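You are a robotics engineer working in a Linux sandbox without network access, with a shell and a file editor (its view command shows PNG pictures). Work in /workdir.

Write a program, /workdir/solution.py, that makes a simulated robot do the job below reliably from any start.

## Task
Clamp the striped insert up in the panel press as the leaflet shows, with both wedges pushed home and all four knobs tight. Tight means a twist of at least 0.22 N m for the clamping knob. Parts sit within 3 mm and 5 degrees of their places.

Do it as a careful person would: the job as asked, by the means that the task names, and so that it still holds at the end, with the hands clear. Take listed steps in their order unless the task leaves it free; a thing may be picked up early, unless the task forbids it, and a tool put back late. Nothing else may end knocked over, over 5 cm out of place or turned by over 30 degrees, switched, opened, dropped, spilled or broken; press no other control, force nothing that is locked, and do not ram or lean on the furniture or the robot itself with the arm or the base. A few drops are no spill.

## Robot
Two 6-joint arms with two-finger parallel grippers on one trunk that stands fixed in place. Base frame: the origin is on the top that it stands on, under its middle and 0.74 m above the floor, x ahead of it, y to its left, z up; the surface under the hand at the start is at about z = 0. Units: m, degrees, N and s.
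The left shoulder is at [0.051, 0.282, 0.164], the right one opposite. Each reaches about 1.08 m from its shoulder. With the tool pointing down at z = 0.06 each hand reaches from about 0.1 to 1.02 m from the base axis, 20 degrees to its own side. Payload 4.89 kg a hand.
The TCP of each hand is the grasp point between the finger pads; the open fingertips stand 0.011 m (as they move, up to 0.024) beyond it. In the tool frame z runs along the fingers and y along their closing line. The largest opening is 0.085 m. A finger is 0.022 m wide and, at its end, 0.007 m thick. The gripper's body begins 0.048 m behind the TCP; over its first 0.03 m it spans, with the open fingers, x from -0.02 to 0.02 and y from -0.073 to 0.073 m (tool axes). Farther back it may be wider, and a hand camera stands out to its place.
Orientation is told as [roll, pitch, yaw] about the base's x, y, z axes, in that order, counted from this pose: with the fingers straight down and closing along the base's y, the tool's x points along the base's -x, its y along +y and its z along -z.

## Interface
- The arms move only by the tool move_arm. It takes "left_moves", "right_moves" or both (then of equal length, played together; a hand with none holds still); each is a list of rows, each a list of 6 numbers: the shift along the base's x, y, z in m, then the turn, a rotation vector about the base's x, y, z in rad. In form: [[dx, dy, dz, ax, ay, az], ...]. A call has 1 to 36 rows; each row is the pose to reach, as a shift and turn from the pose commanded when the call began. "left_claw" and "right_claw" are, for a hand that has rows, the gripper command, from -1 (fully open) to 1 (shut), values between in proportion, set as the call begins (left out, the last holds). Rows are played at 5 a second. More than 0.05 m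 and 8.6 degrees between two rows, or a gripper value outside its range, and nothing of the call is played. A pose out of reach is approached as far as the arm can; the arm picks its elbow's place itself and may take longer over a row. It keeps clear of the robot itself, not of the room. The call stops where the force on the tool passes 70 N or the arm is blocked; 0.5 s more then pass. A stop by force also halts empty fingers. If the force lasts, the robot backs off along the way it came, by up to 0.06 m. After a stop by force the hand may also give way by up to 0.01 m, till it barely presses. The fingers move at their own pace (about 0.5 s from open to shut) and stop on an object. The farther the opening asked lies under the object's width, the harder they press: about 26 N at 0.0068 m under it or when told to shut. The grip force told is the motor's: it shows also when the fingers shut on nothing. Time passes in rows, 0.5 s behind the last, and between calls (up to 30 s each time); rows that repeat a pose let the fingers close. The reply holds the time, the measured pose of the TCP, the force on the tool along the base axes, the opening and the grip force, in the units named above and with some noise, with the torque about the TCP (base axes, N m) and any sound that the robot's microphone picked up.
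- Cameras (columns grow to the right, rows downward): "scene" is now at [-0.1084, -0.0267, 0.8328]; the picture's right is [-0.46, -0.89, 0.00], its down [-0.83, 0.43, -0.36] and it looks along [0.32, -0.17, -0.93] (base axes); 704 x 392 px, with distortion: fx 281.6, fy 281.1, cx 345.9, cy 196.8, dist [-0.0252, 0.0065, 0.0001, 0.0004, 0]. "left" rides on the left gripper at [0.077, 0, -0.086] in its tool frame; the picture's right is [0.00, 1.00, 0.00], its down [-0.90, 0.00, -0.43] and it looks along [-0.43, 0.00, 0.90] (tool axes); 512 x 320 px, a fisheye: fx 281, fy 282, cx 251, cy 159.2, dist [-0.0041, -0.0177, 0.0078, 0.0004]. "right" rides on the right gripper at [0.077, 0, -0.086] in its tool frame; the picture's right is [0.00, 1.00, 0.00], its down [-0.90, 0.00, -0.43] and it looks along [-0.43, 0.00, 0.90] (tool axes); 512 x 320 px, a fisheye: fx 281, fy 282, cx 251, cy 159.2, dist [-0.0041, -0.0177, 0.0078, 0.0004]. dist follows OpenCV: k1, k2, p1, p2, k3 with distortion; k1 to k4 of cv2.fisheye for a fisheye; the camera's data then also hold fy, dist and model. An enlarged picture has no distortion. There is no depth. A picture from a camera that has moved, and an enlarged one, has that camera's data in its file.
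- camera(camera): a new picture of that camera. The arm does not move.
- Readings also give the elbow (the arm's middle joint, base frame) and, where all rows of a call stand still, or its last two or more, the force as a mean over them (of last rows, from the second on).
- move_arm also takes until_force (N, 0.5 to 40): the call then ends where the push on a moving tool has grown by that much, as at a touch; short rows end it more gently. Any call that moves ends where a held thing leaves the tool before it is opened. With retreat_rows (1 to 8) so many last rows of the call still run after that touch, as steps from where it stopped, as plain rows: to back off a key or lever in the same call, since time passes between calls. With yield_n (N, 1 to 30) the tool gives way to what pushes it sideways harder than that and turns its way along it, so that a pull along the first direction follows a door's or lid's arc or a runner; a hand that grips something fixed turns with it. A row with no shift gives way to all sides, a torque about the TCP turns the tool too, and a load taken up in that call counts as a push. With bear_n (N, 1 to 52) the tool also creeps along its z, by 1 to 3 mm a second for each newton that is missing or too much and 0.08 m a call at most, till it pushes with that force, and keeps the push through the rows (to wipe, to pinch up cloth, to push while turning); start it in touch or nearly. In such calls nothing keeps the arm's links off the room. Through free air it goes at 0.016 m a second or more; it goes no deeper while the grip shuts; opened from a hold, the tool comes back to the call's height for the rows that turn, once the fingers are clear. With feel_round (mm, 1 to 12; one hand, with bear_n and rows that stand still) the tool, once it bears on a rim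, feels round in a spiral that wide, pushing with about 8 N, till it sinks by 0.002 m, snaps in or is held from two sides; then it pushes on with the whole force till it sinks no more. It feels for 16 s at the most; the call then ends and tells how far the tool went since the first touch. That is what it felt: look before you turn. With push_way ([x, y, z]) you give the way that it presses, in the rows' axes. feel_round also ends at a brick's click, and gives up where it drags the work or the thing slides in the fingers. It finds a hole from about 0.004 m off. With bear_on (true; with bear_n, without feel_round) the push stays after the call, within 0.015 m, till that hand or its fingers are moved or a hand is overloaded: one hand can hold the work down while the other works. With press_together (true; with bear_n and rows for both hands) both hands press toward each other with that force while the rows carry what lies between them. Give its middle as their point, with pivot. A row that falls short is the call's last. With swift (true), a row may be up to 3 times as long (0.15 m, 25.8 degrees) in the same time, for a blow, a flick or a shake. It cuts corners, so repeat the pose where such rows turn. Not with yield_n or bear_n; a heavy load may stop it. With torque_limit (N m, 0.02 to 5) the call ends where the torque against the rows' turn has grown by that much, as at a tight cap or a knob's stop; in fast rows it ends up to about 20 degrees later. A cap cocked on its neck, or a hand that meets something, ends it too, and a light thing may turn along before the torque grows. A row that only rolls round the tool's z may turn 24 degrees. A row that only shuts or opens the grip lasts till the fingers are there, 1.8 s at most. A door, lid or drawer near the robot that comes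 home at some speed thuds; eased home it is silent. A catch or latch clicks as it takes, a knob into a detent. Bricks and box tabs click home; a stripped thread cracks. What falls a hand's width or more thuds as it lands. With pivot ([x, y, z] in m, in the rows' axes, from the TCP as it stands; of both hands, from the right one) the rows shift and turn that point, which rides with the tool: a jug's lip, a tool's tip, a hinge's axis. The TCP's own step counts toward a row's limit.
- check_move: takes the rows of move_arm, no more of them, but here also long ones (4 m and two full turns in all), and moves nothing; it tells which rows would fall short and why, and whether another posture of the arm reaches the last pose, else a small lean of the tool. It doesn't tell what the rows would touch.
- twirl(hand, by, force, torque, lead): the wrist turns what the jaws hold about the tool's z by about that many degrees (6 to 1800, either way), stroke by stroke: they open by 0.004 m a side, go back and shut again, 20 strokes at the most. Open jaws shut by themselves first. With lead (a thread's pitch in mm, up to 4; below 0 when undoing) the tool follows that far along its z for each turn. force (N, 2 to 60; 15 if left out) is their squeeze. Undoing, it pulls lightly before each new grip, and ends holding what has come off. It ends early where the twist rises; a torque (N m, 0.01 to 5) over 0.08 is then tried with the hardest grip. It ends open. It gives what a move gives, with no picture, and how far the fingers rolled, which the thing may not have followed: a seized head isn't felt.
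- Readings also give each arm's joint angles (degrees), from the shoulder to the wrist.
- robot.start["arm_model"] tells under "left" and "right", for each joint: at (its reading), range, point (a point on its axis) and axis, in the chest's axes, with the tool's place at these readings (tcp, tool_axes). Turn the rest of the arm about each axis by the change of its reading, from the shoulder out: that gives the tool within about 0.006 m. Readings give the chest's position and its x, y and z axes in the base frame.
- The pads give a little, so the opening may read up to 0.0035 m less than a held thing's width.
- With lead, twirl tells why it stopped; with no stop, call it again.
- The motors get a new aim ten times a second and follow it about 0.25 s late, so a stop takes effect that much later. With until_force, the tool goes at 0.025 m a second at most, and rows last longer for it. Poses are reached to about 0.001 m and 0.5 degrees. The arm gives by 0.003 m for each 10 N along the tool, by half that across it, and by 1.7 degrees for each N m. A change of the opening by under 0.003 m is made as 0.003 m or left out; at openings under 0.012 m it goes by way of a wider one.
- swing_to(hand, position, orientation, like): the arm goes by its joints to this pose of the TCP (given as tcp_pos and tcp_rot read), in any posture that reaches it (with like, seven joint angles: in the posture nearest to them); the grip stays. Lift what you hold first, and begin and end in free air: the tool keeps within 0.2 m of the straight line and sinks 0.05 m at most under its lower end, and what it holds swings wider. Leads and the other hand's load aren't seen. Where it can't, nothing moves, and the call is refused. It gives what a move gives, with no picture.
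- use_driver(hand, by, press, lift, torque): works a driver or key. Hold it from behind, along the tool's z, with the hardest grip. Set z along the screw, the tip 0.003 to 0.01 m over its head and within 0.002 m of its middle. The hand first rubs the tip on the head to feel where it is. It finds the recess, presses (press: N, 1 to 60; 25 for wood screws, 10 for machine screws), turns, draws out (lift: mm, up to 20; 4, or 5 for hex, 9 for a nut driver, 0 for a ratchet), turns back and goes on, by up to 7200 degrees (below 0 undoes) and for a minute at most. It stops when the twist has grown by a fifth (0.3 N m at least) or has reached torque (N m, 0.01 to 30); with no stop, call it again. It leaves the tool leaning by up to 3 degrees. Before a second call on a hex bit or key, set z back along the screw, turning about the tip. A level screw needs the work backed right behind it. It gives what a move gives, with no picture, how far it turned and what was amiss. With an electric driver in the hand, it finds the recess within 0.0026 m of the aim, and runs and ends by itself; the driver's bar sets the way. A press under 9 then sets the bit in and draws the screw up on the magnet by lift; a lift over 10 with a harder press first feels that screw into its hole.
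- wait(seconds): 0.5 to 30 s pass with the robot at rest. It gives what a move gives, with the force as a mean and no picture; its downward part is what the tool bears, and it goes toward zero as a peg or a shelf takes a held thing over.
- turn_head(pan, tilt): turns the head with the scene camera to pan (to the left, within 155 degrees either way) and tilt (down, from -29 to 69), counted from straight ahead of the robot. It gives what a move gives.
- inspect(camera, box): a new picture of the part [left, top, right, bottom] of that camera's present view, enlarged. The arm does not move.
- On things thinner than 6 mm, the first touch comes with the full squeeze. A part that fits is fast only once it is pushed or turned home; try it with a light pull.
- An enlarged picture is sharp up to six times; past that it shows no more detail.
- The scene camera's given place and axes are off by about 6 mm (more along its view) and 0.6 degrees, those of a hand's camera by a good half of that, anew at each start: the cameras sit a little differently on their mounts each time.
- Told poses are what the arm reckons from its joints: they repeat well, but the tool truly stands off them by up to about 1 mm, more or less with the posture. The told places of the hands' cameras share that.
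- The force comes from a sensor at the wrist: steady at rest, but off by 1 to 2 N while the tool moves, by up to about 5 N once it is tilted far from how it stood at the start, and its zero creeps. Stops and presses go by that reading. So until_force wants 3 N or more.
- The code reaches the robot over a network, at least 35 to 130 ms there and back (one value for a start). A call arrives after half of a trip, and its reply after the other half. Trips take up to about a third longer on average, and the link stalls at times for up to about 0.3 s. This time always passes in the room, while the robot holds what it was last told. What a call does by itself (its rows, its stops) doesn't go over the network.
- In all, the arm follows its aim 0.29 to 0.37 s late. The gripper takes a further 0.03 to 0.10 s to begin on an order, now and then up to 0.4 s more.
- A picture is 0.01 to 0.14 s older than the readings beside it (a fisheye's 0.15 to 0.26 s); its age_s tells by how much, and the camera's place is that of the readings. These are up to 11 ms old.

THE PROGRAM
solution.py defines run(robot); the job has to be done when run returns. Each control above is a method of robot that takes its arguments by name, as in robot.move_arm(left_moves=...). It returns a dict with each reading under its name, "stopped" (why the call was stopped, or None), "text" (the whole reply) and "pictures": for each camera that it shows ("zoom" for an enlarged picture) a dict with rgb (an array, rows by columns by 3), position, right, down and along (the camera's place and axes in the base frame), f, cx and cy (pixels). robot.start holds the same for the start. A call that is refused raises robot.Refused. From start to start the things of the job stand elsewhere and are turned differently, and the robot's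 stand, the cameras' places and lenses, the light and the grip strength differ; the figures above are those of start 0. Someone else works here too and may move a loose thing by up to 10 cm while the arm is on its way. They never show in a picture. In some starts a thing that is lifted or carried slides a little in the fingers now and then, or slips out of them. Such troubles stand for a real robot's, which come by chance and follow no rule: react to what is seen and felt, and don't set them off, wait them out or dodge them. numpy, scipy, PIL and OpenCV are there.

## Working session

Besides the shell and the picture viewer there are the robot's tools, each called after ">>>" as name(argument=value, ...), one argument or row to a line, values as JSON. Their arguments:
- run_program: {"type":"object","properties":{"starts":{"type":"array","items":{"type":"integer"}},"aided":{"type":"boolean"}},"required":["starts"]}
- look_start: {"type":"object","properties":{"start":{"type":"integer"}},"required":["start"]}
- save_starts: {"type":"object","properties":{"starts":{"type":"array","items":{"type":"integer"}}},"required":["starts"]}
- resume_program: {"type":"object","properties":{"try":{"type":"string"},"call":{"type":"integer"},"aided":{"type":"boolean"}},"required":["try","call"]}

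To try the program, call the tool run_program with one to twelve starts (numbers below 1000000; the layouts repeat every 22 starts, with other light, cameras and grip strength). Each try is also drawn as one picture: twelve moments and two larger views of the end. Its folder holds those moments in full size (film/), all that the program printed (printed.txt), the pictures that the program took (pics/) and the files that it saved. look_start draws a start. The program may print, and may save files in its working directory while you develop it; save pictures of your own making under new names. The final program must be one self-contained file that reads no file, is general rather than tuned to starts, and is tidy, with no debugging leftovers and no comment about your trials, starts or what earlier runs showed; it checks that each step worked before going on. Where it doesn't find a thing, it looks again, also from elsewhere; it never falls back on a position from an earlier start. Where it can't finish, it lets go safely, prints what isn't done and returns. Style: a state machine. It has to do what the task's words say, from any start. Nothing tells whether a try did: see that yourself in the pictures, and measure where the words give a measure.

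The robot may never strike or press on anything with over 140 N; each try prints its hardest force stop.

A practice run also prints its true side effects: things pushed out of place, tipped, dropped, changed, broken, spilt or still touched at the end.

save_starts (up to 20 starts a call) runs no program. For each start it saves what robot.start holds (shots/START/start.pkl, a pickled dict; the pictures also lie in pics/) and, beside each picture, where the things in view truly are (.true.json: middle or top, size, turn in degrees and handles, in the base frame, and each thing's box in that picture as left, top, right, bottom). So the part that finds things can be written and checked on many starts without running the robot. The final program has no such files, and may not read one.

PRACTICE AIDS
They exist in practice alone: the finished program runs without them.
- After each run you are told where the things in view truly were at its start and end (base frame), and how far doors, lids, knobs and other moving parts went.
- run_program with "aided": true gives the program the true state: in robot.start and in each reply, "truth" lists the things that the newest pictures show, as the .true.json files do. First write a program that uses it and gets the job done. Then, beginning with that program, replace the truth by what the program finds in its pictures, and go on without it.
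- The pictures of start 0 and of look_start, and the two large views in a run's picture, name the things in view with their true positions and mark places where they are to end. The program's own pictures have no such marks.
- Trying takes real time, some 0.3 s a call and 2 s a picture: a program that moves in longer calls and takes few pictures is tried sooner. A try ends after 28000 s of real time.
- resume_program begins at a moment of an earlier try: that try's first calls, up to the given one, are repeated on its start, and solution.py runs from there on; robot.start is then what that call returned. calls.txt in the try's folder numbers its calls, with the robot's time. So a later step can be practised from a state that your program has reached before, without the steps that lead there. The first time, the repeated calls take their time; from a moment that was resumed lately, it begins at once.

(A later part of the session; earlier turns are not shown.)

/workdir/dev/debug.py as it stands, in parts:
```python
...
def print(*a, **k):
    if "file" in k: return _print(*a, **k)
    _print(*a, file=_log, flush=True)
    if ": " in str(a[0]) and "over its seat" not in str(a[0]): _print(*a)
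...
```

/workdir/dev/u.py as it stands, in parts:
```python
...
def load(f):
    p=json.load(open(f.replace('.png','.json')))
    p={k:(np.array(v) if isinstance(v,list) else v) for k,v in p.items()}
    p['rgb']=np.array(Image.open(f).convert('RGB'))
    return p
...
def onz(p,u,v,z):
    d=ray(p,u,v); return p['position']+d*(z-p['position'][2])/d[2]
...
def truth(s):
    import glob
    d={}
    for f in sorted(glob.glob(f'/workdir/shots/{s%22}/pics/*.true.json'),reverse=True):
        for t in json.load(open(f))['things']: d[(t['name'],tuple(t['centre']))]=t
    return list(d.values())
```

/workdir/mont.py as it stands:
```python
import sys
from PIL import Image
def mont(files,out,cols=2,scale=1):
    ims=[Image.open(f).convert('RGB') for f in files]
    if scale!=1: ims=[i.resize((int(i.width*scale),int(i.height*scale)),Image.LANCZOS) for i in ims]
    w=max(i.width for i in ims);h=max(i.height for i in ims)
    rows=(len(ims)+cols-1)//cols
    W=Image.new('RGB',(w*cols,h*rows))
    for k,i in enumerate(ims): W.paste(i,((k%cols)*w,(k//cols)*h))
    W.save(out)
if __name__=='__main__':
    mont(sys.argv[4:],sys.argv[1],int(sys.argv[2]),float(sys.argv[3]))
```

```bash
cd /workdir && sed -n 270,530p src/5_job.py
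```

```text
            self.loose.remove(self.part)
        self.grip(max(arm.width + 0.004, 0.02))
        self.shift(self.hover(arm.aim), step=0.02)
        return self.search

    @property
    def wanted(self):
        return [step.home.kind for step in self.steps]

    def search(self):
        """Find a missing part again: near where it was, else in a new overview."""
        kind = self.step.home.kind
        self.scan(kind, self.lost_at, self.wanted.count(kind))
        if sum(part.kind is kind for part in self.loose) < self.wanted.count(kind):
            views = self.overview()
            seen = fit_edges(views, PRESS_EDGES, self.scene_press.state, [0.001, 0.001, 0.001, 0.2, 0, 0], self.bodies()[len(PRESS_BODY):])
            self.map_parts(views, seen, self.wanted)
        return self.approach

    @property
    def step(self):
        return self.steps[0]

    def survey(self):
        views = self.overview()
        seen = find_press(views)
        if seen is None:
            raise Trouble("the press isn't in sight")
        self.press = seen.frame
        for arm in self.arms:
            self.calibrate(arm)
        self.map_fixtures([view.within(np.zeros(3), seen.state[2]) for view in views], seen.frame)
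        self.scene_press = seen
        self.map_parts(views, seen, self.wanted)
        self.map_rail()
        return self.approach

    def hover(self, pose):
        return pose_at(level(pose), max(0.115, pose[2] + 0.07))

    def effort(self, arm, pose):
        """What it costs to work at this pose with this arm."""
        reach = arm.heading(pose)[1]
        if not 0.16 < reach < 0.88:
            return np.inf
        return (arm is not self.arm) + 30 * max(0.0, 0.24 - reach, reach - 0.7) + abs(arm.roll(pose)) / 200

    def approach(self):
        """Bring a hand over the easiest part of the kind that is due, and look at it."""
        if not self.steps:
            return self.finish
        kind, options = self.step.home.kind, []
        for part in [p for p in self.loose if p.kind is kind]:
            grips = [(grip.cost, grip.pose, grip.opening) for grip in grips_on(part, self.room(part))]
            grips += [(10.0, pose_at(compose(part.frame, (0, 0, yaw)), 0.05), 0.03) for yaw in (0, 180, 90, -90)]
            options += [(cost + self.effort(arm, pose), part, arm, pose, opening)
                        for cost, pose, opening in grips for arm in self.arms]
        options = sorted((o for o in options if o[0] < np.inf), key=lambda o: o[0])
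        for arm in dict.fromkeys(o[2] for o in options):
            self.use(arm)
            for _, part, _, pose, opening in [o for o in options if o[2] is arm][:12]:
                path = self.route(self.hover(pose), pose, opening)
                if path:
                    self.travel(path, opening)
                    self.part = self.locate(part)
                    if self.part is None:
                        raise Trouble(f"the {kind.name} isn't where it was")
                    return self.pick
        raise Trouble(f"no hand can get at a {kind.name}")

    def pick(self):
        arm, part = self.arm, self.part
        grips = grips_on(part, self.room(part))
        for grip in sorted(grips, key=lambda g: g.cost + abs(wrap(g.pose[3] - arm.aim[3])) / 200)[:8]:
            path = self.route(self.hover(grip.pose), grip.pose, grip.opening)
            if path:
                break
        else:
            return self.draw_clear
        self.travel(path, grip.opening)
        self.shift(grip.pose + [0, 0, 0.035, 0], step=0.02)
        if self.lower(grip.pose[2]) > 0.002:
            raise Trouble(f"the fingers met something beside the {part.kind.name}")
        self.grip(0.0)
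        if abs(arm.width - part.kind.span(-grip.load.frame[0] * math.cos(math.radians(grip.load.frame[2])))) > 0.004:
            raise Trouble(f"the fingers didn't shut on the {part.kind.name}")
        self.load = Part(part.kind, grip.load.frame, part.z - arm.position[2])
        self.loose.remove(part)
        self.shift(self.height(grip.pose[2] + 0.03), step=0.01)
        return self.carry

    def draw_clear(self):
        """Draw a part that is hemmed in a little way along the bench, with the fingertips on its top."""
        arm, part = self.arm, self.part
        for pose, opening, shift in drags_for(part, self.room(part))[:8]:
            path = self.route(self.hover(pose), pose, opening)
            if path:
                break
        else:
            raise Trouble(f"there is no room to take the {part.kind.name}")
        self.travel(path, opening)
        self.shift(pose + [0, 0, 0.012, 0], step=0.02)
        if self.lower(pose[2] - 0.002, step=0.002) > 0.0045:
            raise Trouble(f"the fingers met something over the {part.kind.name}")
        arm.resync()
        arm.line(arm.aim + [*shift, 0, 0], step=0.002, bear_n=8.0)
        arm.resync()
        self.shift(self.height(pose[2] + 0.02), step=0.01)
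        part.frame = part.frame + [*shift, 0]
        return self.approach

    def landing_poses(self, press):
        """The poses of the hand that bring its load to the present step's landing."""
        kind = self.load.kind
        period = 15.0 if kind.tint is None else kind.period
        return [pose_at(compose(compose(press, self.step.landing + [0, 0, turn]), inverse(self.load.frame)),
                        self.step.home.z - self.load.z) for turn in np.arange(0, 360, period)]

    def carry(self):
        arm, room = self.arm, self.room()
        kind = self.load.kind
        boxes = hand_boxes(arm.width + 0.004)
        poses = self.landing_poses(self.press)
        poses.sort(key=lambda p: abs(arm.unwound(p)[3] - arm.aim[3]) / 200 + abs(arm.roll(p)) / 200
                   - 200 * room.clearance(p + [0, 0, 0.012, 0], boxes))
        for pose in poses[:8]:
            path = self.route(self.hover(pose), pose)
            if path:
                break
        self.travel(path)
        if arm.width < kind.span(0) - 0.006:
            raise Trouble(f"the {kind.name} has left the hand")
        return self.seat

    def line_up(self, slack, above):
        """Look, and bring the load this far over its landing; the hand's pose at the landing."""
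        arm = self.arm
        poses = self.landing_poses(self.measure_load(slack))
        pose = arm.unwound(min(poses, key=lambda p: abs(wrap(p[3] - arm.aim[3]))))
        if self.load.kind.tint is None:
            pose = pose_at(compose((*compose(level(pose), self.load.frame)[:2], arm.aim[3]),
                                   (*-self.load.frame[:2], 0.0)), pose[2])
        elif self.load.kind.length == BAR.length:
            pose = pose_at(compose(level(pose), (-0.0003, 0.0, 0.0)), pose[2])
        self.shift(pose + [0, 0, above, 0], step=0.015, hold=2)
        return pose

    def wiggle(self, pose, offsets):
        """Slide the load about on what it has met, bearing lightly, and try again; how far it stays high."""
        arm = self.arm
        z = arm.position[2] - 0.0015
        arm.follow([pose_at(compose(level(pose), (x, y, 0.0)), z) for x, y in offsets], step=0.001, until_force=20.0)
        arm.line(pose_at(level(pose), z))
        return self.lower(pose[2] - 0.002, step=0.003) - 0.002

    def seat(self):
        arm, step = self.arm, self.step
        kind = step.home.kind
        obstacle = STUD_TOP if kind in (CAUL, WASHER, KNOB) else PLATE_TOP + MAPLE.height
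        above = obstacle - step.home.z + 0.005
        self.line_up(0.008, above + 0.004)
        pose = self.line_up(0.0015, above - 0.002)
        pose[:2] += np.clip(arm.aim[:2] - arm.position[:2], -0.0006, 0.0006)
        arm.line(pose - [0, 0, 0.002, 0], step=0.003, until_force=6.0)
        short = arm.position[2] - pose[2]
        if short > 0.0025 and kind.length == BAR.length:
            print(f"{kind.name}: {1000 * short:.1f} mm over its seat; wiggle")
            short = self.wiggle(pose, [(0, 0), (0.0025, 0), (-0.0025, 0)])
        print(f"{kind.name}: {1000 * short:.1f} mm over its seat")
        if kind is KNOB:
            return self.thread
        if short > {BAR: 0.0045, WASHER: 0.0045}.get(kind, 0.0025):
            raise Trouble(f"the {kind.name} doesn't go down")
        arm.resync()
        self.grip(arm.width + (0.004 if kind is BAR else 0.0055))
        self.load = None
        self.shift(self.height(arm.aim[2] + 0.022), step=0.008)
        self.seated.append(Part(kind, step.landing.copy(), step.home.z))
        return self.push_up if kind.length == BAR.length else self.check

    def push_up(self):
        """Push the stave or bar against what is there before it, with shut fingers."""
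        arm, home = self.arm, self.step.home
        yaw = math.copysign(90.0, wrap(arm.aim[3] - self.press[2]))
        z = PLATE_TOP + 0.003 + tip_length(0.0)
        start = self.step.landing[0] - home.kind.width / 2 - 0.018
        end = home.frame[0] - home.kind.width / 2 - 0.0125
        self.shift(pose_at(compose(self.press, (start, 0.0, yaw)), z + 0.022), step=0.015, opening=0.0, hold=2)
        if self.lower(z) > 0.002:
            raise Trouble(f"the fingers met something behind the {home.kind.name}")
        arm.line(pose_at(compose(self.press, (end + 0.003, 0.0, yaw)), z), step=0.003, until_force=15.0)
        print(f"pushed to {1000 * (to_local(self.press, arm.position[:2])[0] - end):.1f} F {arm.force}")
        self.shift(pose_at(compose(self.press, (end - 0.005, 0.0, yaw)), z), step=0.01)
        self.seated[-1].frame = home.frame.copy()
        return self.check

    def check(self):
        part = self.seated[-1]
        self.shift(self.hover(self.arm.aim), step=0.03, hold=2)
        seen = self.inspect_seat(part)
        self.steps.pop(0)
        self.troubles = 0
        if part.kind is WEDGE and self.step.home.kind is CAUL:
            return self.drive_wedges
        return self.approach

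    def drive_wedge(self, wedge, force):
        """Push on a wedge's thick end with shut fingers; how far out that end then stands."""
        arm, side = self.arm, math.copysign(1.0, wedge.frame[1])
        thick = to_world(wedge.frame, [WEDGE.length / 2, 0.0])
        z = PLATE_TOP + 0.004 + tip_length(0.0)
        poses = [pose_at(compose(self.press, (thick[0], thick[1] + side * 0.017, yaw)), z) for yaw in (90, -90)]
        for pose in sorted(poses, key=lambda p: abs(arm.unwound(p)[3] - arm.aim[3])):
            path = self.route(self.hover(pose), pose, 0.0)
            if path:
                break
        self.travel(path, 0.0)
        self.shift(self.height(z + 0.018), step=0.02)
        if self.lower(z) > 0.002:
            raise Trouble("the fingers met something beside the wedge")
        deepest = pose_at(compose(self.press, (-0.082, side * 0.098, pose[3] - self.press[2])), z)
        arm.line(deepest, step=0.002, until_force=force)
        out = side * to_local(self.press, arm.position[:2])[1] - 0.011
        print(f"wedge at {out * 1000:.1f} F {arm.force} {arm.reply['stopped']}")
        wedge.frame = np.array([-0.0795, side * (out - 0.035), side * 94.09])
        self.shift(pose_at(compose(self.press, (-0.082, side * (out + 0.017), pose[3] - self.press[2])), z), step=0.01)
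        self.shift(self.hover(arm.aim), step=0.03, hold=2)
        seen = self.inspect_seat(wedge, 0.003)
        return out

    def drive_wedges(self):
        wedges = [part for part in self.seated if part.kind is WEDGE]
        for force in (8.0, 30.0):
            wedges.reverse()
            for wedge in wedges:
                self.drive_wedge(wedge, force)
        return self.approach

    def thread(self):
        arm, step = self.arm, self.step
        arm.reply = self.robot.twirl(hand=arm.hand, by=1800, force=15, torque=0.3, lead=1.25)
        print(arm.reply["text"][:300])
        arm.reply = self.robot.twirl(hand=arm.hand, by=1800, force=15, torque=0.3, lead=1.25)
        print(arm.reply["text"][:300])
        arm.resync()
        self.load = None
        self.shift(self.height(arm.aim[2] + 0.022), step=0.008)
        self.seated.append(Part(KNOB, step.landing.copy(), step.home.z))
        return self.check

    def finish(self):
        return None


def run(robot):
    job = Job(robot)
    job.run(job.survey)
```

```bash
cd /workdir && ls runs/013_start0 | head -100; tail -30 runs/013_start0/log.txt | cut -c1-220; echo; tail -25 runs/013_start17/log.txt | cut -c1-220
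```

```text
calls.txt
film
film.png
log.txt
look_106.pkl
look_108.pkl
look_118.pkl
look_12.pkl
look_121.pkl
look_130.pkl
look_132.pkl
look_142.pkl
look_149.pkl
look_15.pkl
look_158.pkl
look_160.pkl
look_170.pkl
look_173.pkl
look_18.pkl
look_182.pkl
look_184.pkl
look_194.pkl
look_197.pkl
look_206.pkl
look_208.pkl
look_21.pkl
look_221.pkl
look_228.pkl
look_237.pkl
look_239.pkl
look_245.pkl
look_25.pkl
look_32.pkl
look_35.pkl
look_38.pkl
look_41.pkl
look_45.pkl
look_73.pkl
look_82.pkl
look_84.pkl
look_94.pkl
look_97.pkl
pics
printed.txt
solution.py
state_0_survey.pkl
state_103_carry.pkl
state_105_seat.pkl
state_112_push_up.pkl
state_116_check.pkl
state_118_approach.pkl
state_121_pick.pkl
state_127_carry.pkl
state_129_seat.pkl
state_136_push_up.pkl
state_140_check.pkl
state_142_approach.pkl
state_149_pick.pkl
state_155_carry.pkl
state_157_seat.pkl
state_164_push_up.pkl
state_168_check.pkl
state_170_approach.pkl
state_173_pick.pkl
state_179_carry.pkl
state_181_seat.pkl
state_188_push_up.pkl
state_192_check.pkl
state_194_approach.pkl
state_197_pick.pkl
state_203_carry.pkl
state_205_seat.pkl
state_215_push_up.pkl
state_219_check.pkl
state_221_approach.pkl
state_228_pick.pkl
state_234_carry.pkl
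state_236_seat.pkl
state_243_check.pkl
state_245_approach.pkl
state_247_recover.pkl
state_250_search.pkl
state_252_recover.pkl
state_255_search.pkl
state_257_recover.pkl
state_45_approach.pkl
state_73_pick.pkl
state_79_carry.pkl
state_81_seat.pkl
state_88_push_up.pkl
state_92_check.pkl
state_94_approach.pkl
state_97_pick.pkl
   fit fit_held d [ 0.3   0.05  0.13 -0.04  0.15  0.  ] sup 1.0 72
   fit measure_load d [-0.49 -0.    0.   -0.03  0.    0.  ] sup 0.77 111
   # 240 l 3 [  0.2201  -0.1907   0.0681 -94.4363]   err [-0.2  0.3 -0.9] F [ 0.1 -0.4  1.2] w 0.0195  
   # 241 l 7 [  0.2203  -0.191    0.0491 -94.4363]  {'until_force': 6.0} err [-0.3  0.3  1. ] F [-0.3  0.4  3.4] w 0.0195  
wedge: -1.0 mm over its seat
   # 242 l 3 [  0.22    -0.1907   0.0501 -94.6   ] 0.025  err [-0.1 -0.1 -1.3] F [ 0.4 -0.3  2.5] w 0.0257  
   # 243 l 3 [  0.22    -0.1907   0.0721 -94.6   ]   err [-0.3  0.2 -1.5] F [ 0.5 -0.2  0. ] w 0.0257  
== check wedge call 243 t 386 cpu 23
   # 244 l 5 [  0.22    -0.1907   0.1421 -94.6   ]   err [ 0.3  0.2 -1.9] F [ 0.  -1.2 -0.4] w 0.0257  
   # 245 inspect {'camera': 'left', 'box': [218, 42, 298, 177]}
   fit inspect_seat d [-0.29  0.09  0.17 -0.18  0.05  0.  ] sup 1.0 90
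== approach wedge call 245 t 388 cpu 23
   # 247 l 18 [  0.6      0.1929   0.115  -71.9311] 0.0334  err [-0.3 -2.9 78.5] F [-5.5 -1.7  3.7] w 0.0281 stopped in row 17 (left hand): the force on the tool passed its limit at 109 N (the readings are from after the
approach: the arm was stopped on its way: stopped in row 17 (left hand): the force on the tool passed its limit at 109 N (the readings are from after the stop); the commanded pose is now the measured one
== recover wedge call 247 t 392 cpu 23
   # 249 l 3 [  0.5996   0.19     0.1941 -72.5   ] 0.0321  err [-0.5 -0.6  0.5] F [-5.8 -0.3  3.9] w 0.0316  
   # 250 l 4 [  0.5996   0.19     0.2641 -72.5   ]   err [ 0.5 -0.6 -1.2] F [-0.3 -0.3  0.6] w 0.0324  
== search wedge call 250 t 396 cpu 23
   # 252 l 3 [  0.5996   0.19     0.24   -72.5   ] 0.085  err [ 0.3 -1.   6.1] F [-1.2 -0.5  0.5] w 0.0784 stopped in row 3 (left hand): the force on the tool passed its limit at 70 N (the readings are from after the sto
search: the arm was stopped on its way: stopped in row 3 (left hand): the force on the tool passed its limit at 70 N (the readings are from after the stop); the commanded pose is now the measured one
== recover wedge call 252 t 398 cpu 23
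   # 254 l 3 [  0.5995   0.1889   0.246  -72.4   ] 0.0824  err [-2.1 -0.6  1.7] F [-9.3 -4.6  2.4] w 0.0807  
   # 255 l 4 [  0.5995   0.1889   0.316  -72.4   ]   err [-2.7  0.6 -1.6] F [-6.4  0.2 -4.4] w 0.0807  
== search wedge call 255 t 401 cpu 23
   # 257 l 4 [  0.5995   0.1889   0.24   -72.4   ] 0.085  err [-2.7  0.7  3.9] F [-14.7   0.9   9.4] w 0.0842  
search: the arm was stopped on its way: None
== recover wedge call 257 t 403 cpu 23
   # 259 l 3 [  0.5968   0.1896   0.2439 -71.7   ] 0.0882  err [-1.4 -0.3  1.4] F [-21.3   0.7  13.4] w 0.0835  
   # 260 l 4 [  0.5968   0.1896   0.3139 -71.7   ]   err [ -2.5  -0.3 -10. ] F [-18.8   1.2  -9.5] w 0.0819  
recover: the hand was stopped: None

== approach wedge call 237 t 399 cpu 23
   # 239 l 21 [ 0.5928  0.1557  0.12   26.5362] 0.03  err [ 0.4  1.5 38.6] F [ 0.1 -0.1  0.4] w 0.0302 stopped in row 20 (left hand): the force on the tool passed its limit at 114 N (the readings are from after the stop)
approach: the arm was stopped on its way: stopped in row 20 (left hand): the force on the tool passed its limit at 114 N (the readings are from after the stop); the commanded pose is now the measured one
== recover wedge call 239 t 404 cpu 23
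   # 241 l 3 [ 0.5933  0.1568  0.1585 26.4   ] 0.0342  err [-0.1  0.   0. ] F [0.3 0.4 0.5] w 0.0346  
   # 242 l 4 [ 0.5933  0.1568  0.2285 26.4   ]   err [-0.4 -0.2 -0.2] F [ 0.2  0.2 -0.2] w 0.0346  
== search wedge call 242 t 408 cpu 23
   # 244 l 3 [ 0.5933  0.1568  0.24   26.4   ] 0.085  err [-0.6 -0.  -0.1] F [ 0.3 -0.2 -0.2] w 0.0853  
   # 245 inspect {'camera': 'left', 'box': [127, 0, 372, 208]}
== approach wedge call 245 t 409 cpu 23
   # 247 l 5 [ 0.5917  0.157   0.12   26.5768] 0.03  err [-0.4 -0.1 33. ] F [-0.1  0.1  0.2] w 0.0299 stopped in row 4 (left hand): the force on the tool passed its limit at 168 N (the readings are from after the stop); 
approach: the arm was stopped on its way: stopped in row 4 (left hand): the force on the tool passed its limit at 168 N (the readings are from after the stop); the commanded pose is now the measured one
== recover wedge call 247 t 410 cpu 23
   # 249 l 3 [ 0.5912  0.1565  0.154  26.9   ] 0.0339  err [-0.1  0.1  0.1] F [-0.2 -0.2  0.1] w 0.0338  
   # 250 l 4 [ 0.5912  0.1565  0.224  26.9   ]   err [ 0.3  0.3 -0.1] F [ 0.  -0.2 -0.3] w 0.0338  
== search wedge call 250 t 414 cpu 23
   # 252 l 3 [ 0.5912  0.1565  0.24   26.9   ] 0.085  err [ 0.5 -0.  -0.2] F [ 0.1  0.1 -0.3] w 0.0853  
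   # 253 inspect {'camera': 'left', 'box': [129, 0, 374, 208]}
== approach wedge call 253 t 416 cpu 24
   # 255 l 5 [ 0.592   0.1569  0.12   26.5972] 0.03  err [0.4 0.6 5.5] F [-7.7  2.8 15.6] w 0.0302  
approach: the arm was stopped on its way: None
== recover wedge call 255 t 418 cpu 24
   # 257 l 3 [ 0.5926  0.1576  0.1254 26.1   ] 0.0342  err [-1.5 -0.2  0.6] F [-10.6   3.6  13.4] w 0.0346  
   # 258 l 4 [ 0.5926  0.1576  0.1954 26.1   ]   err [ 0.1 -0.6 -5.7] F [ 0.   0.3 -0.2] w 0.0346  
recover: the hand was stopped: None
```

View /workdir/runs/013_start0/film.png

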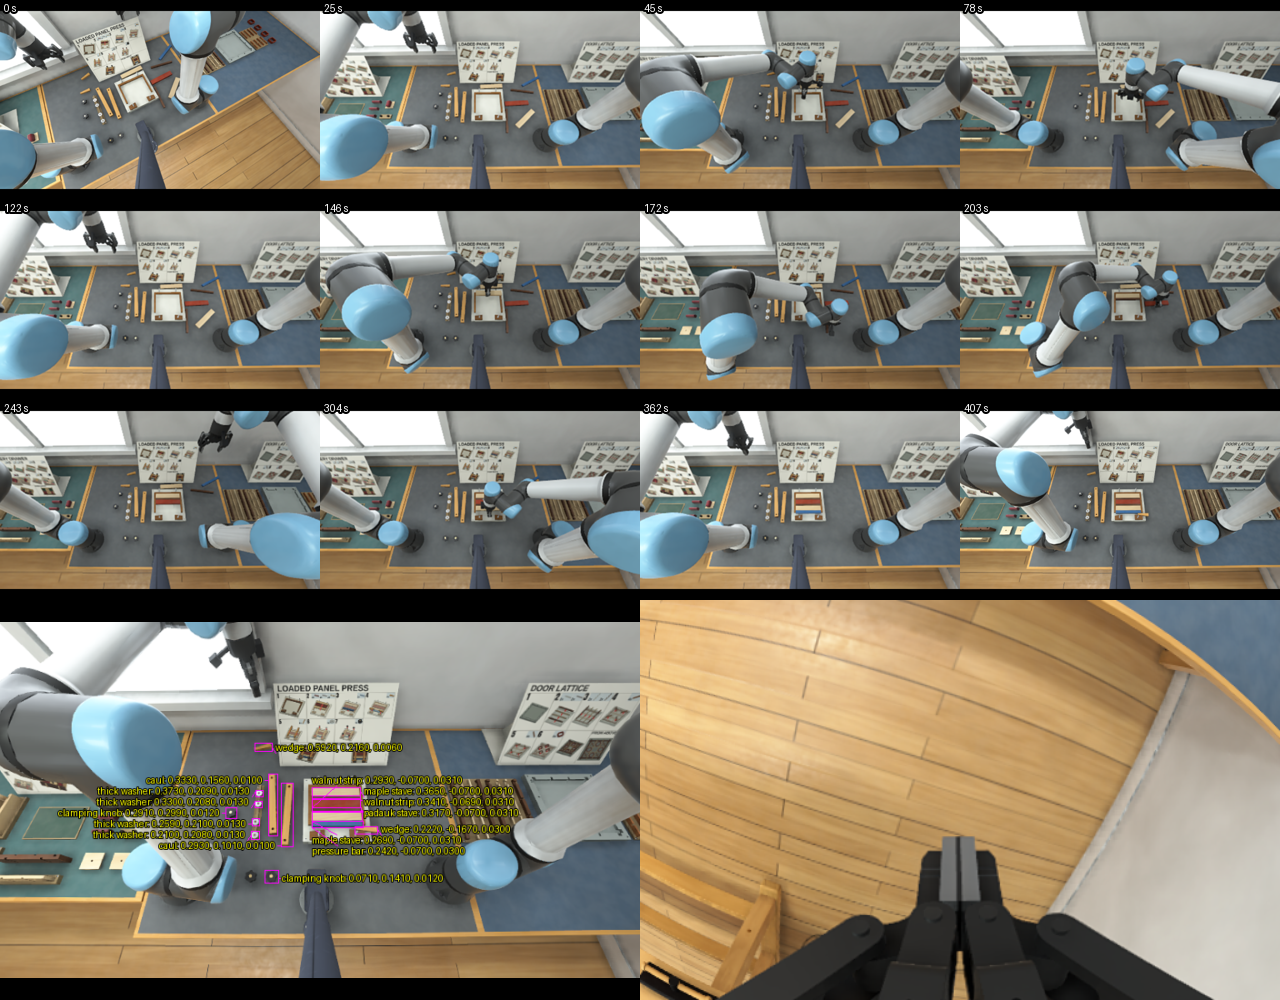

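View /workdir/runs/013_start17/film.png

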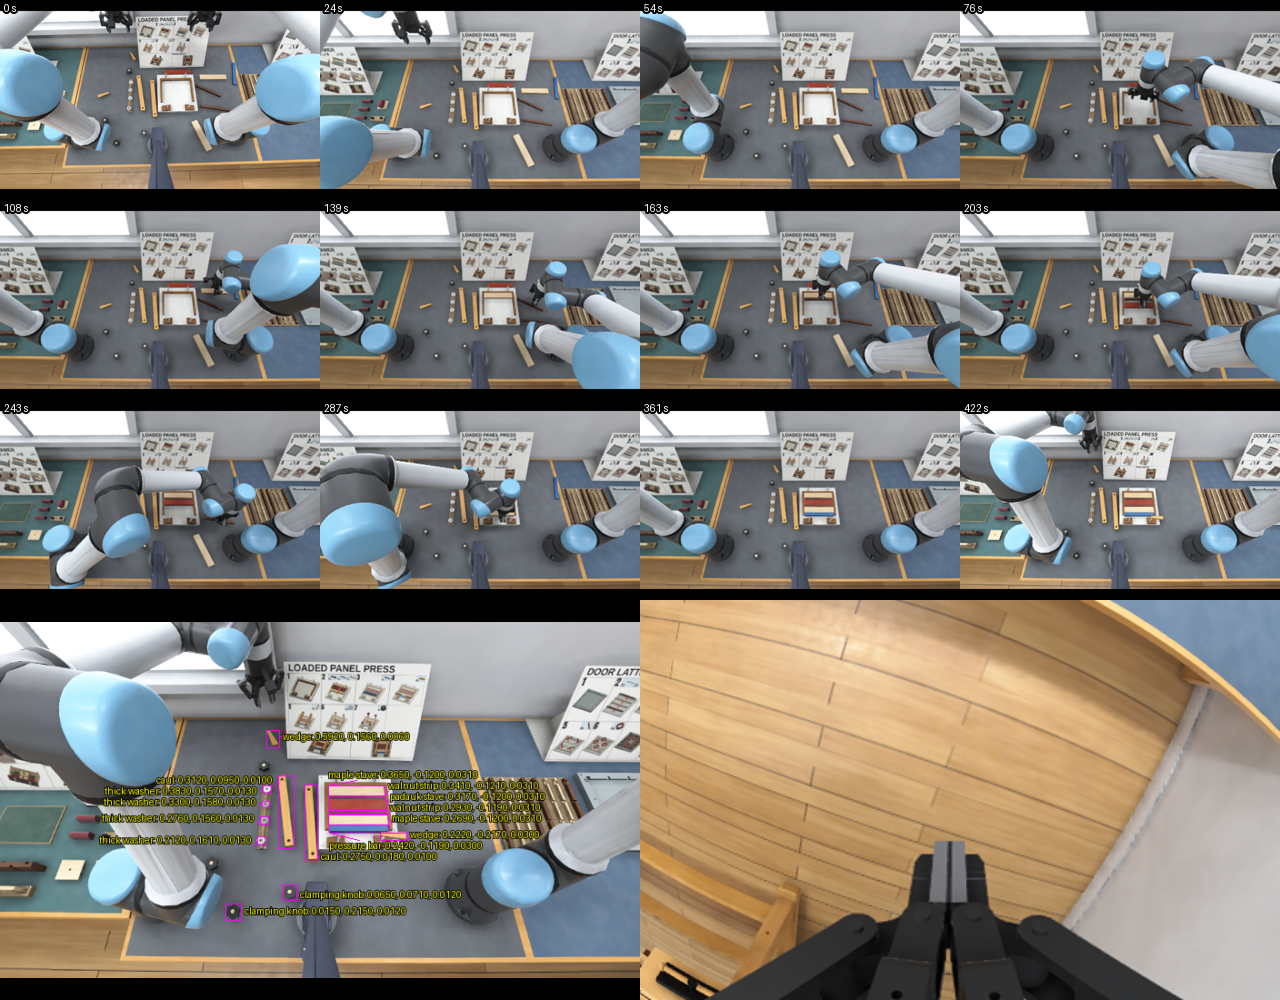

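```bash
cd /workdir && ls runs/013_start17/film runs/013_start17/pics | head -60; python3 - <<'E'
from PIL import Image
import glob
a=[Image.open(sorted(glob.glob(f'/workdir/runs/013_start{s}/film/*'))[i]) for s in (0,17) for i in (11,)]
print([x.size for x in a])
W=Image.new('RGB',(1400,700))
for k,x in enumerate(a):
    W.paste(x.crop((100,0,400,300)).resize((700,700),Image.LANCZOS),(700*k,0))
W.save('/tmp/a.png')
E
```

```text
runs/013_start17/film:
00_0s.png
01_24s.png
02_54s.png
03_76s.png
04_108s.png
05_139s.png
06_163s.png
07_203s.png
08_243s.png
09_287s.png
10_361s.png
11_422s.png

runs/013_start17/pics:
000_left.json
000_left.png
000_right.json
000_right.png
000_scene.json
000_scene.png
006_zoom.json
006_zoom.png
007_zoom.json
007_zoom.png
008_zoom.json
008_zoom.png
009_zoom.json
009_zoom.png
015_zoom.json
015_zoom.png
019_zoom.json
019_zoom.png
022_zoom.json
022_zoom.png
026_zoom.json
026_zoom.png
031_zoom.json
031_zoom.png
040_zoom.json
040_zoom.png
043_zoom.json
043_zoom.png
047_zoom.json
047_zoom.png
051_zoom.json
051_zoom.png
056_zoom.json
056_zoom.png
060_zoom.json
060_zoom.png
070_zoom.json
070_zoom.png
073_zoom.json
073_zoom.png
085_zoom.json
085_zoom.png
088_zoom.json
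088_zoom.png
099_zoom.json
[(640, 400), (640, 400)]
```

View /tmp/a.png

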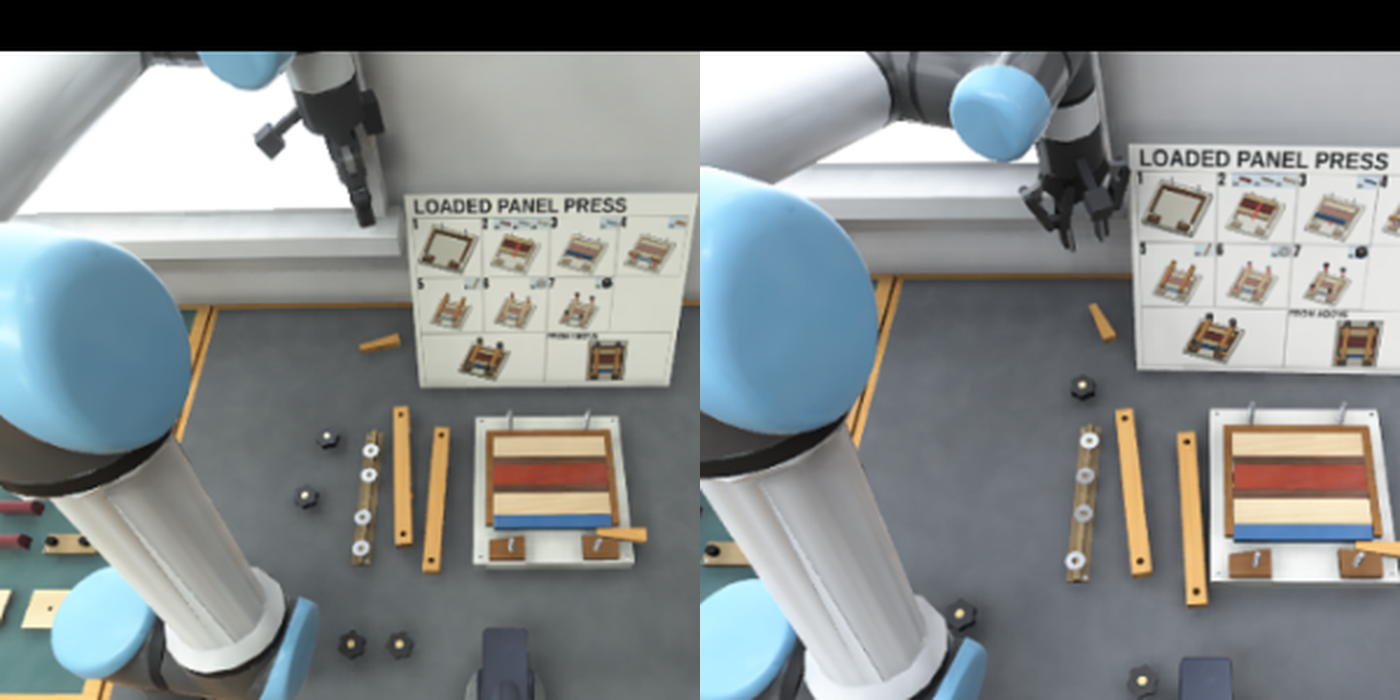

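```bash
cd /workdir && cat dev/u.py; ls runs/013_start17/pics | tail -4; ls runs/013_start0/pics | tail -4; python3 mont.py /tmp/a.png 3 0.9 runs/013_start17/pics/$(ls runs/013_start17/pics | grep png | tail -1) runs/013_start17/pics/006_zoom.png runs/013_start0/pics/006_zoom.png start0/pics/000_left.png shots/17/pics/000_left.png start0/pics/000_scene.png
```

```text
import numpy as np, json, cv2
from PIL import Image
def load(f):
    p=json.load(open(f.replace('.png','.json')))
    p={k:(np.array(v) if isinstance(v,list) else v) for k,v in p.items()}
    p['rgb']=np.array(Image.open(f).convert('RGB'))
    return p
def ray(p,u,v):
    d=p['along']+p['right']*(u-p['cx'])/p['f']+p['down']*(v-p['cy'])/p['f']
    return d/np.linalg.norm(d)
def onz(p,u,v,z):
    d=ray(p,u,v); return p['position']+d*(z-p['position'][2])/d[2]
def tri(obs):
    A=np.zeros((3,3));b=np.zeros(3)
    for p,u,v in obs:
        d=ray(p,u,v);M=np.eye(3)-np.outer(d,d);A+=M;b+=M@p['position']
    return np.linalg.solve(A,b)
def rect(p,c,yaw,z,hx,hy,res):
    xs,ys=np.meshgrid(np.arange(-hx,hx,res),np.arange(hy,-hy,-res))
    a=np.radians(yaw);X=np.stack([c[0]+xs*np.cos(a)-ys*np.sin(a),c[1]+xs*np.sin(a)+ys*np.cos(a),xs*0+z],-1)-p['position']
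    u=p['cx']+p['f']*(X@p['right'])/(X@p['along']);v=p['cy']+p['f']*(X@p['down'])/(X@p['along'])
    return cv2.remap(p['rgb'],u.astype('f4'),v.astype('f4'),cv2.INTER_CUBIC)
def truth(s):
    import glob
    d={}
    for f in sorted(glob.glob(f'/workdir/shots/{s%22}/pics/*.true.json'),reverse=True):
        for t in json.load(open(f))['things']: d[(t['name'],tuple(t['centre']))]=t
    return list(d.values())
281_zoom.json
281_zoom.png
289_zoom.json
289_zoom.png
271_zoom.json
271_zoom.png
278_zoom.json
278_zoom.png
```

View /tmp/a.png

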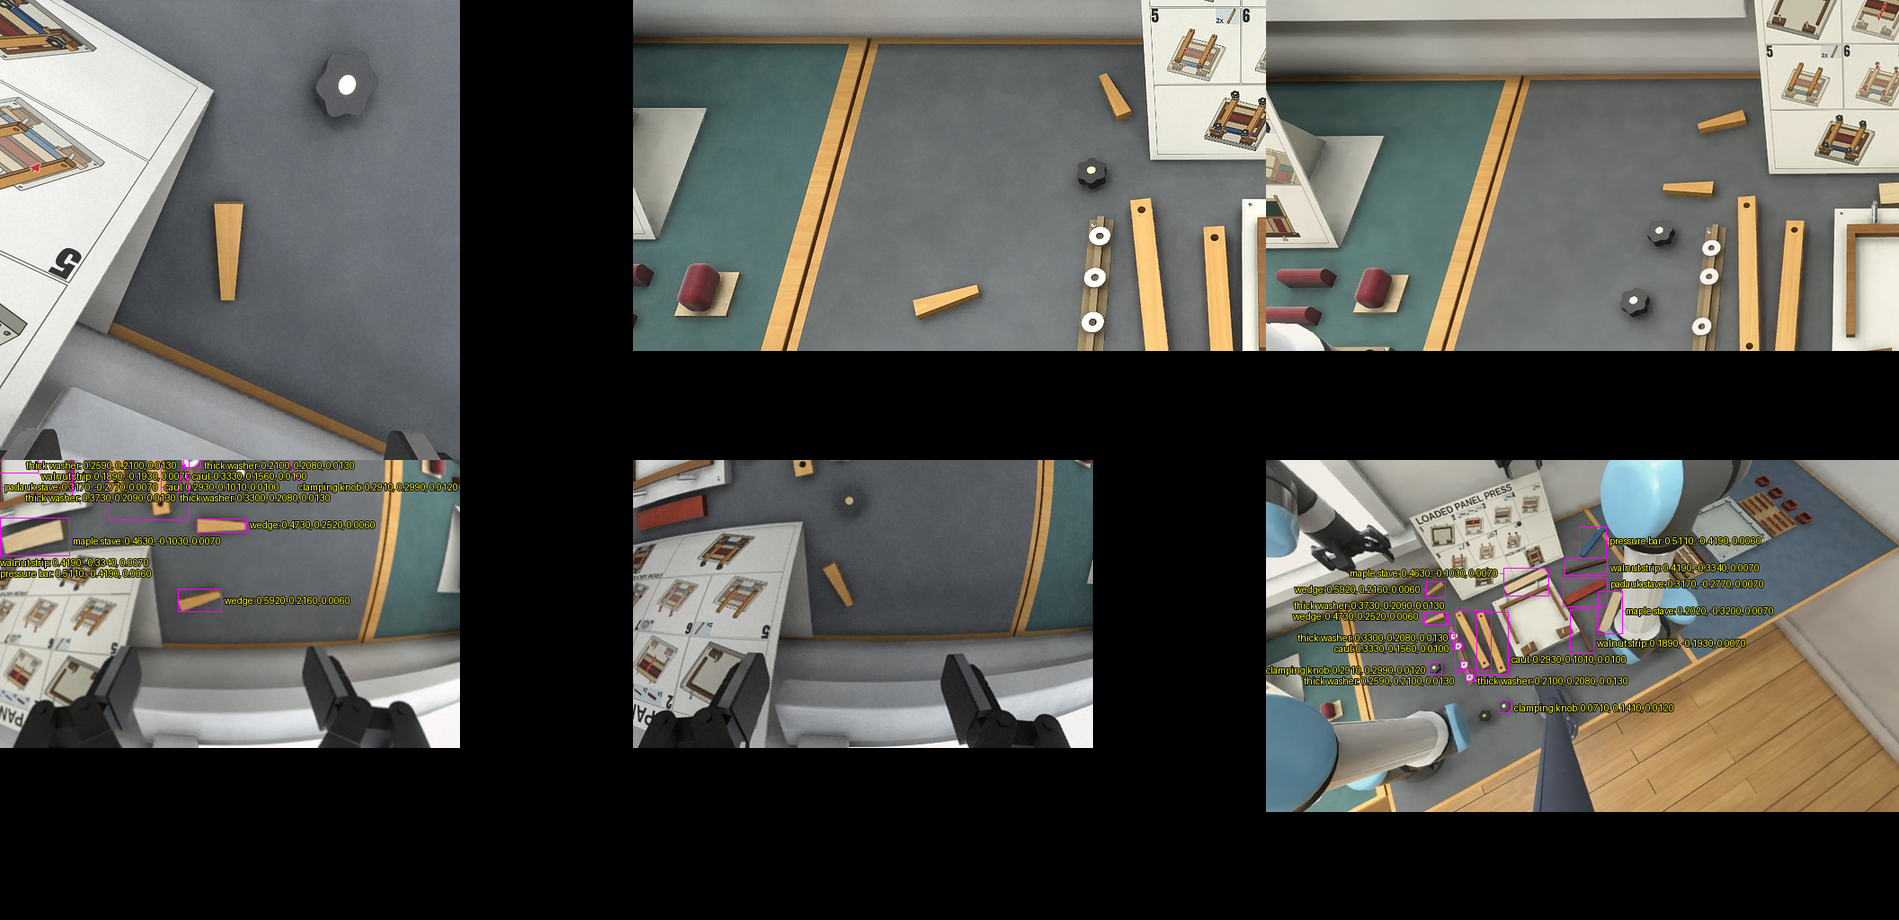

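```bash
cd /workdir && python3 - <<'E'
import sys; sys.path.insert(0,'dev')
from u import *
np.set_printoptions(precision=4,suppress=True)
h=load('runs/013_start17/pics/289_zoom.png'); s=load('runs/013_start0/pics/006_zoom.png')
print(h['position'],s['position'])
for z in (0,.08,.1,.12,.14,.16,.18,.2,.22):
    print(z,onz(h,78,430,z),onz(h,255,511,z),'|',onz(s,532,19,z),onz(s,100,22,z))
print('bench edge',onz(h,124,360,0),onz(h,124,368,0),onz(s,400,86,0),onz(s,400,82,0))
a=Image.fromarray(h['rgb']).crop((0,312,300,512)).resize((900,600),Image.LANCZOS)
b=Image.open('shots/17/pics/000_left.png').crop((106,170,406,320)).resize((900,450),Image.LANCZOS)
W=Image.new('RGB',(1800,600));W.paste(a,(0,0));W.paste(b,(900,0));W.save('/tmp/a.png')
E
python3 - <<'E'
import sys; sys.path.insert(0,'/workdir/dev')
from u import *
for s in range(20):
    T=truth(s)
    print(s,[(t['name'][:6],tuple(np.round(t['centre'][:2],2))) for t in T if t['centre'][0]>.47 -(.1 if s==4 else .05 if s==16 else 0)])
E
```

```text
[0.5245 0.1223 0.3263] [-0.0929  0.      0.8401]
0 [0.7656 0.0879 0.    ] [0.7745 0.2496 0.    ] | [ 0.8324  0.2011 -0.    ] [0.8257 0.8511 0.    ]
0.08 [0.7065 0.0963 0.08  ] [0.7132 0.2184 0.08  ] | [0.7443 0.182  0.08  ] [0.7382 0.77   0.08  ]
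0.1 [0.6917 0.0984 0.1   ] [0.6979 0.2106 0.1   ] | [0.7223 0.1772 0.1   ] [0.7163 0.7498 0.1   ]
0.12 [0.677  0.1005 0.12  ] [0.6825 0.2028 0.12  ] | [0.7003 0.1724 0.12  ] [0.6945 0.7295 0.12  ]
0.14 [0.6622 0.1026 0.14  ] [0.6672 0.195  0.14  ] | [0.6782 0.1676 0.14  ] [0.6726 0.7092 0.14  ]
0.16 [0.6474 0.1047 0.16  ] [0.6519 0.1872 0.16  ] | [0.6562 0.1628 0.16  ] [0.6507 0.689  0.16  ]
0.18 [0.6326 0.1069 0.18  ] [0.6366 0.1794 0.18  ] | [0.6342 0.158  0.18  ] [0.6288 0.6687 0.18  ]
0.2 [0.6178 0.109  0.2   ] [0.6213 0.1716 0.2   ] | [0.6121 0.1532 0.2   ] [0.607  0.6485 0.2   ]
0.22 [0.6031 0.1111 0.22  ] [0.6059 0.1638 0.22  ] | [0.5901 0.1484 0.22  ] [0.5851 0.6282 0.22  ]
bench edge [0.6923 0.0992 0.    ] [0.6984 0.1014 0.    ] [0.6983 0.3789 0.    ] [0.7059 0.3801 0.    ]
0 [('pressu', (np.float64(0.51), np.float64(-0.42))), ('wedge', (np.float64(0.59), np.float64(0.22))), ('wedge', (np.float64(0.47), np.float64(0.25)))]
1 [('pressu', (np.float64(0.56), np.float64(-0.37)))]
2 [('pressu', (np.float64(0.47), np.float64(-0.35))), ('wedge', (np.float64(0.56), np.float64(0.21)))]
3 [('wedge', (np.float64(0.54), np.float64(0.15)))]
4 [('maple ', (np.float64(0.43), np.float64(-0.39))), ('wedge', (np.float64(0.46), np.float64(0.25))), ('clampi', (np.float64(0.38), np.float64(0.28)))]
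5 [('pressu', (np.float64(0.47), np.float64(-0.31))), ('wedge', (np.float64(0.51), np.float64(0.23)))]
6 []
7 [('pressu', (np.float64(0.49), np.float64(-0.41))), ('clampi', (np.float64(0.53), np.float64(0.16)))]
8 [('wedge', (np.float64(0.59), np.float64(0.29)))]
9 [('wedge', (np.float64(0.5), np.float64(0.09))), ('wedge', (np.float64(0.49), np.float64(0.21)))]
10 [('pressu', (np.float64(0.57), np.float64(-0.39)))]
11 [('pressu', (np.float64(0.54), np.float64(-0.44))), ('wedge', (np.float64(0.49), np.float64(0.13)))]
12 []
13 [('pressu', (np.float64(0.52), np.float64(-0.45))), ('wedge', (np.float64(0.5), np.float64(0.28)))]
14 [('pressu', (np.float64(0.47), np.float64(-0.3)))]
15 [('pressu', (np.float64(0.47), np.float64(-0.35))), ('wedge', (np.float64(0.57), np.float64(0.22)))]
16 []
17 [('wedge', (np.float64(0.59), np.float64(0.16)))]
18 [('pressu', (np.float64(0.52), np.float64(-0.45)))]
19 [('pressu', (np.float64(0.54), np.float64(-0.43))), ('clampi', (np.float64(0.57), np.float64(0.26)))]
```

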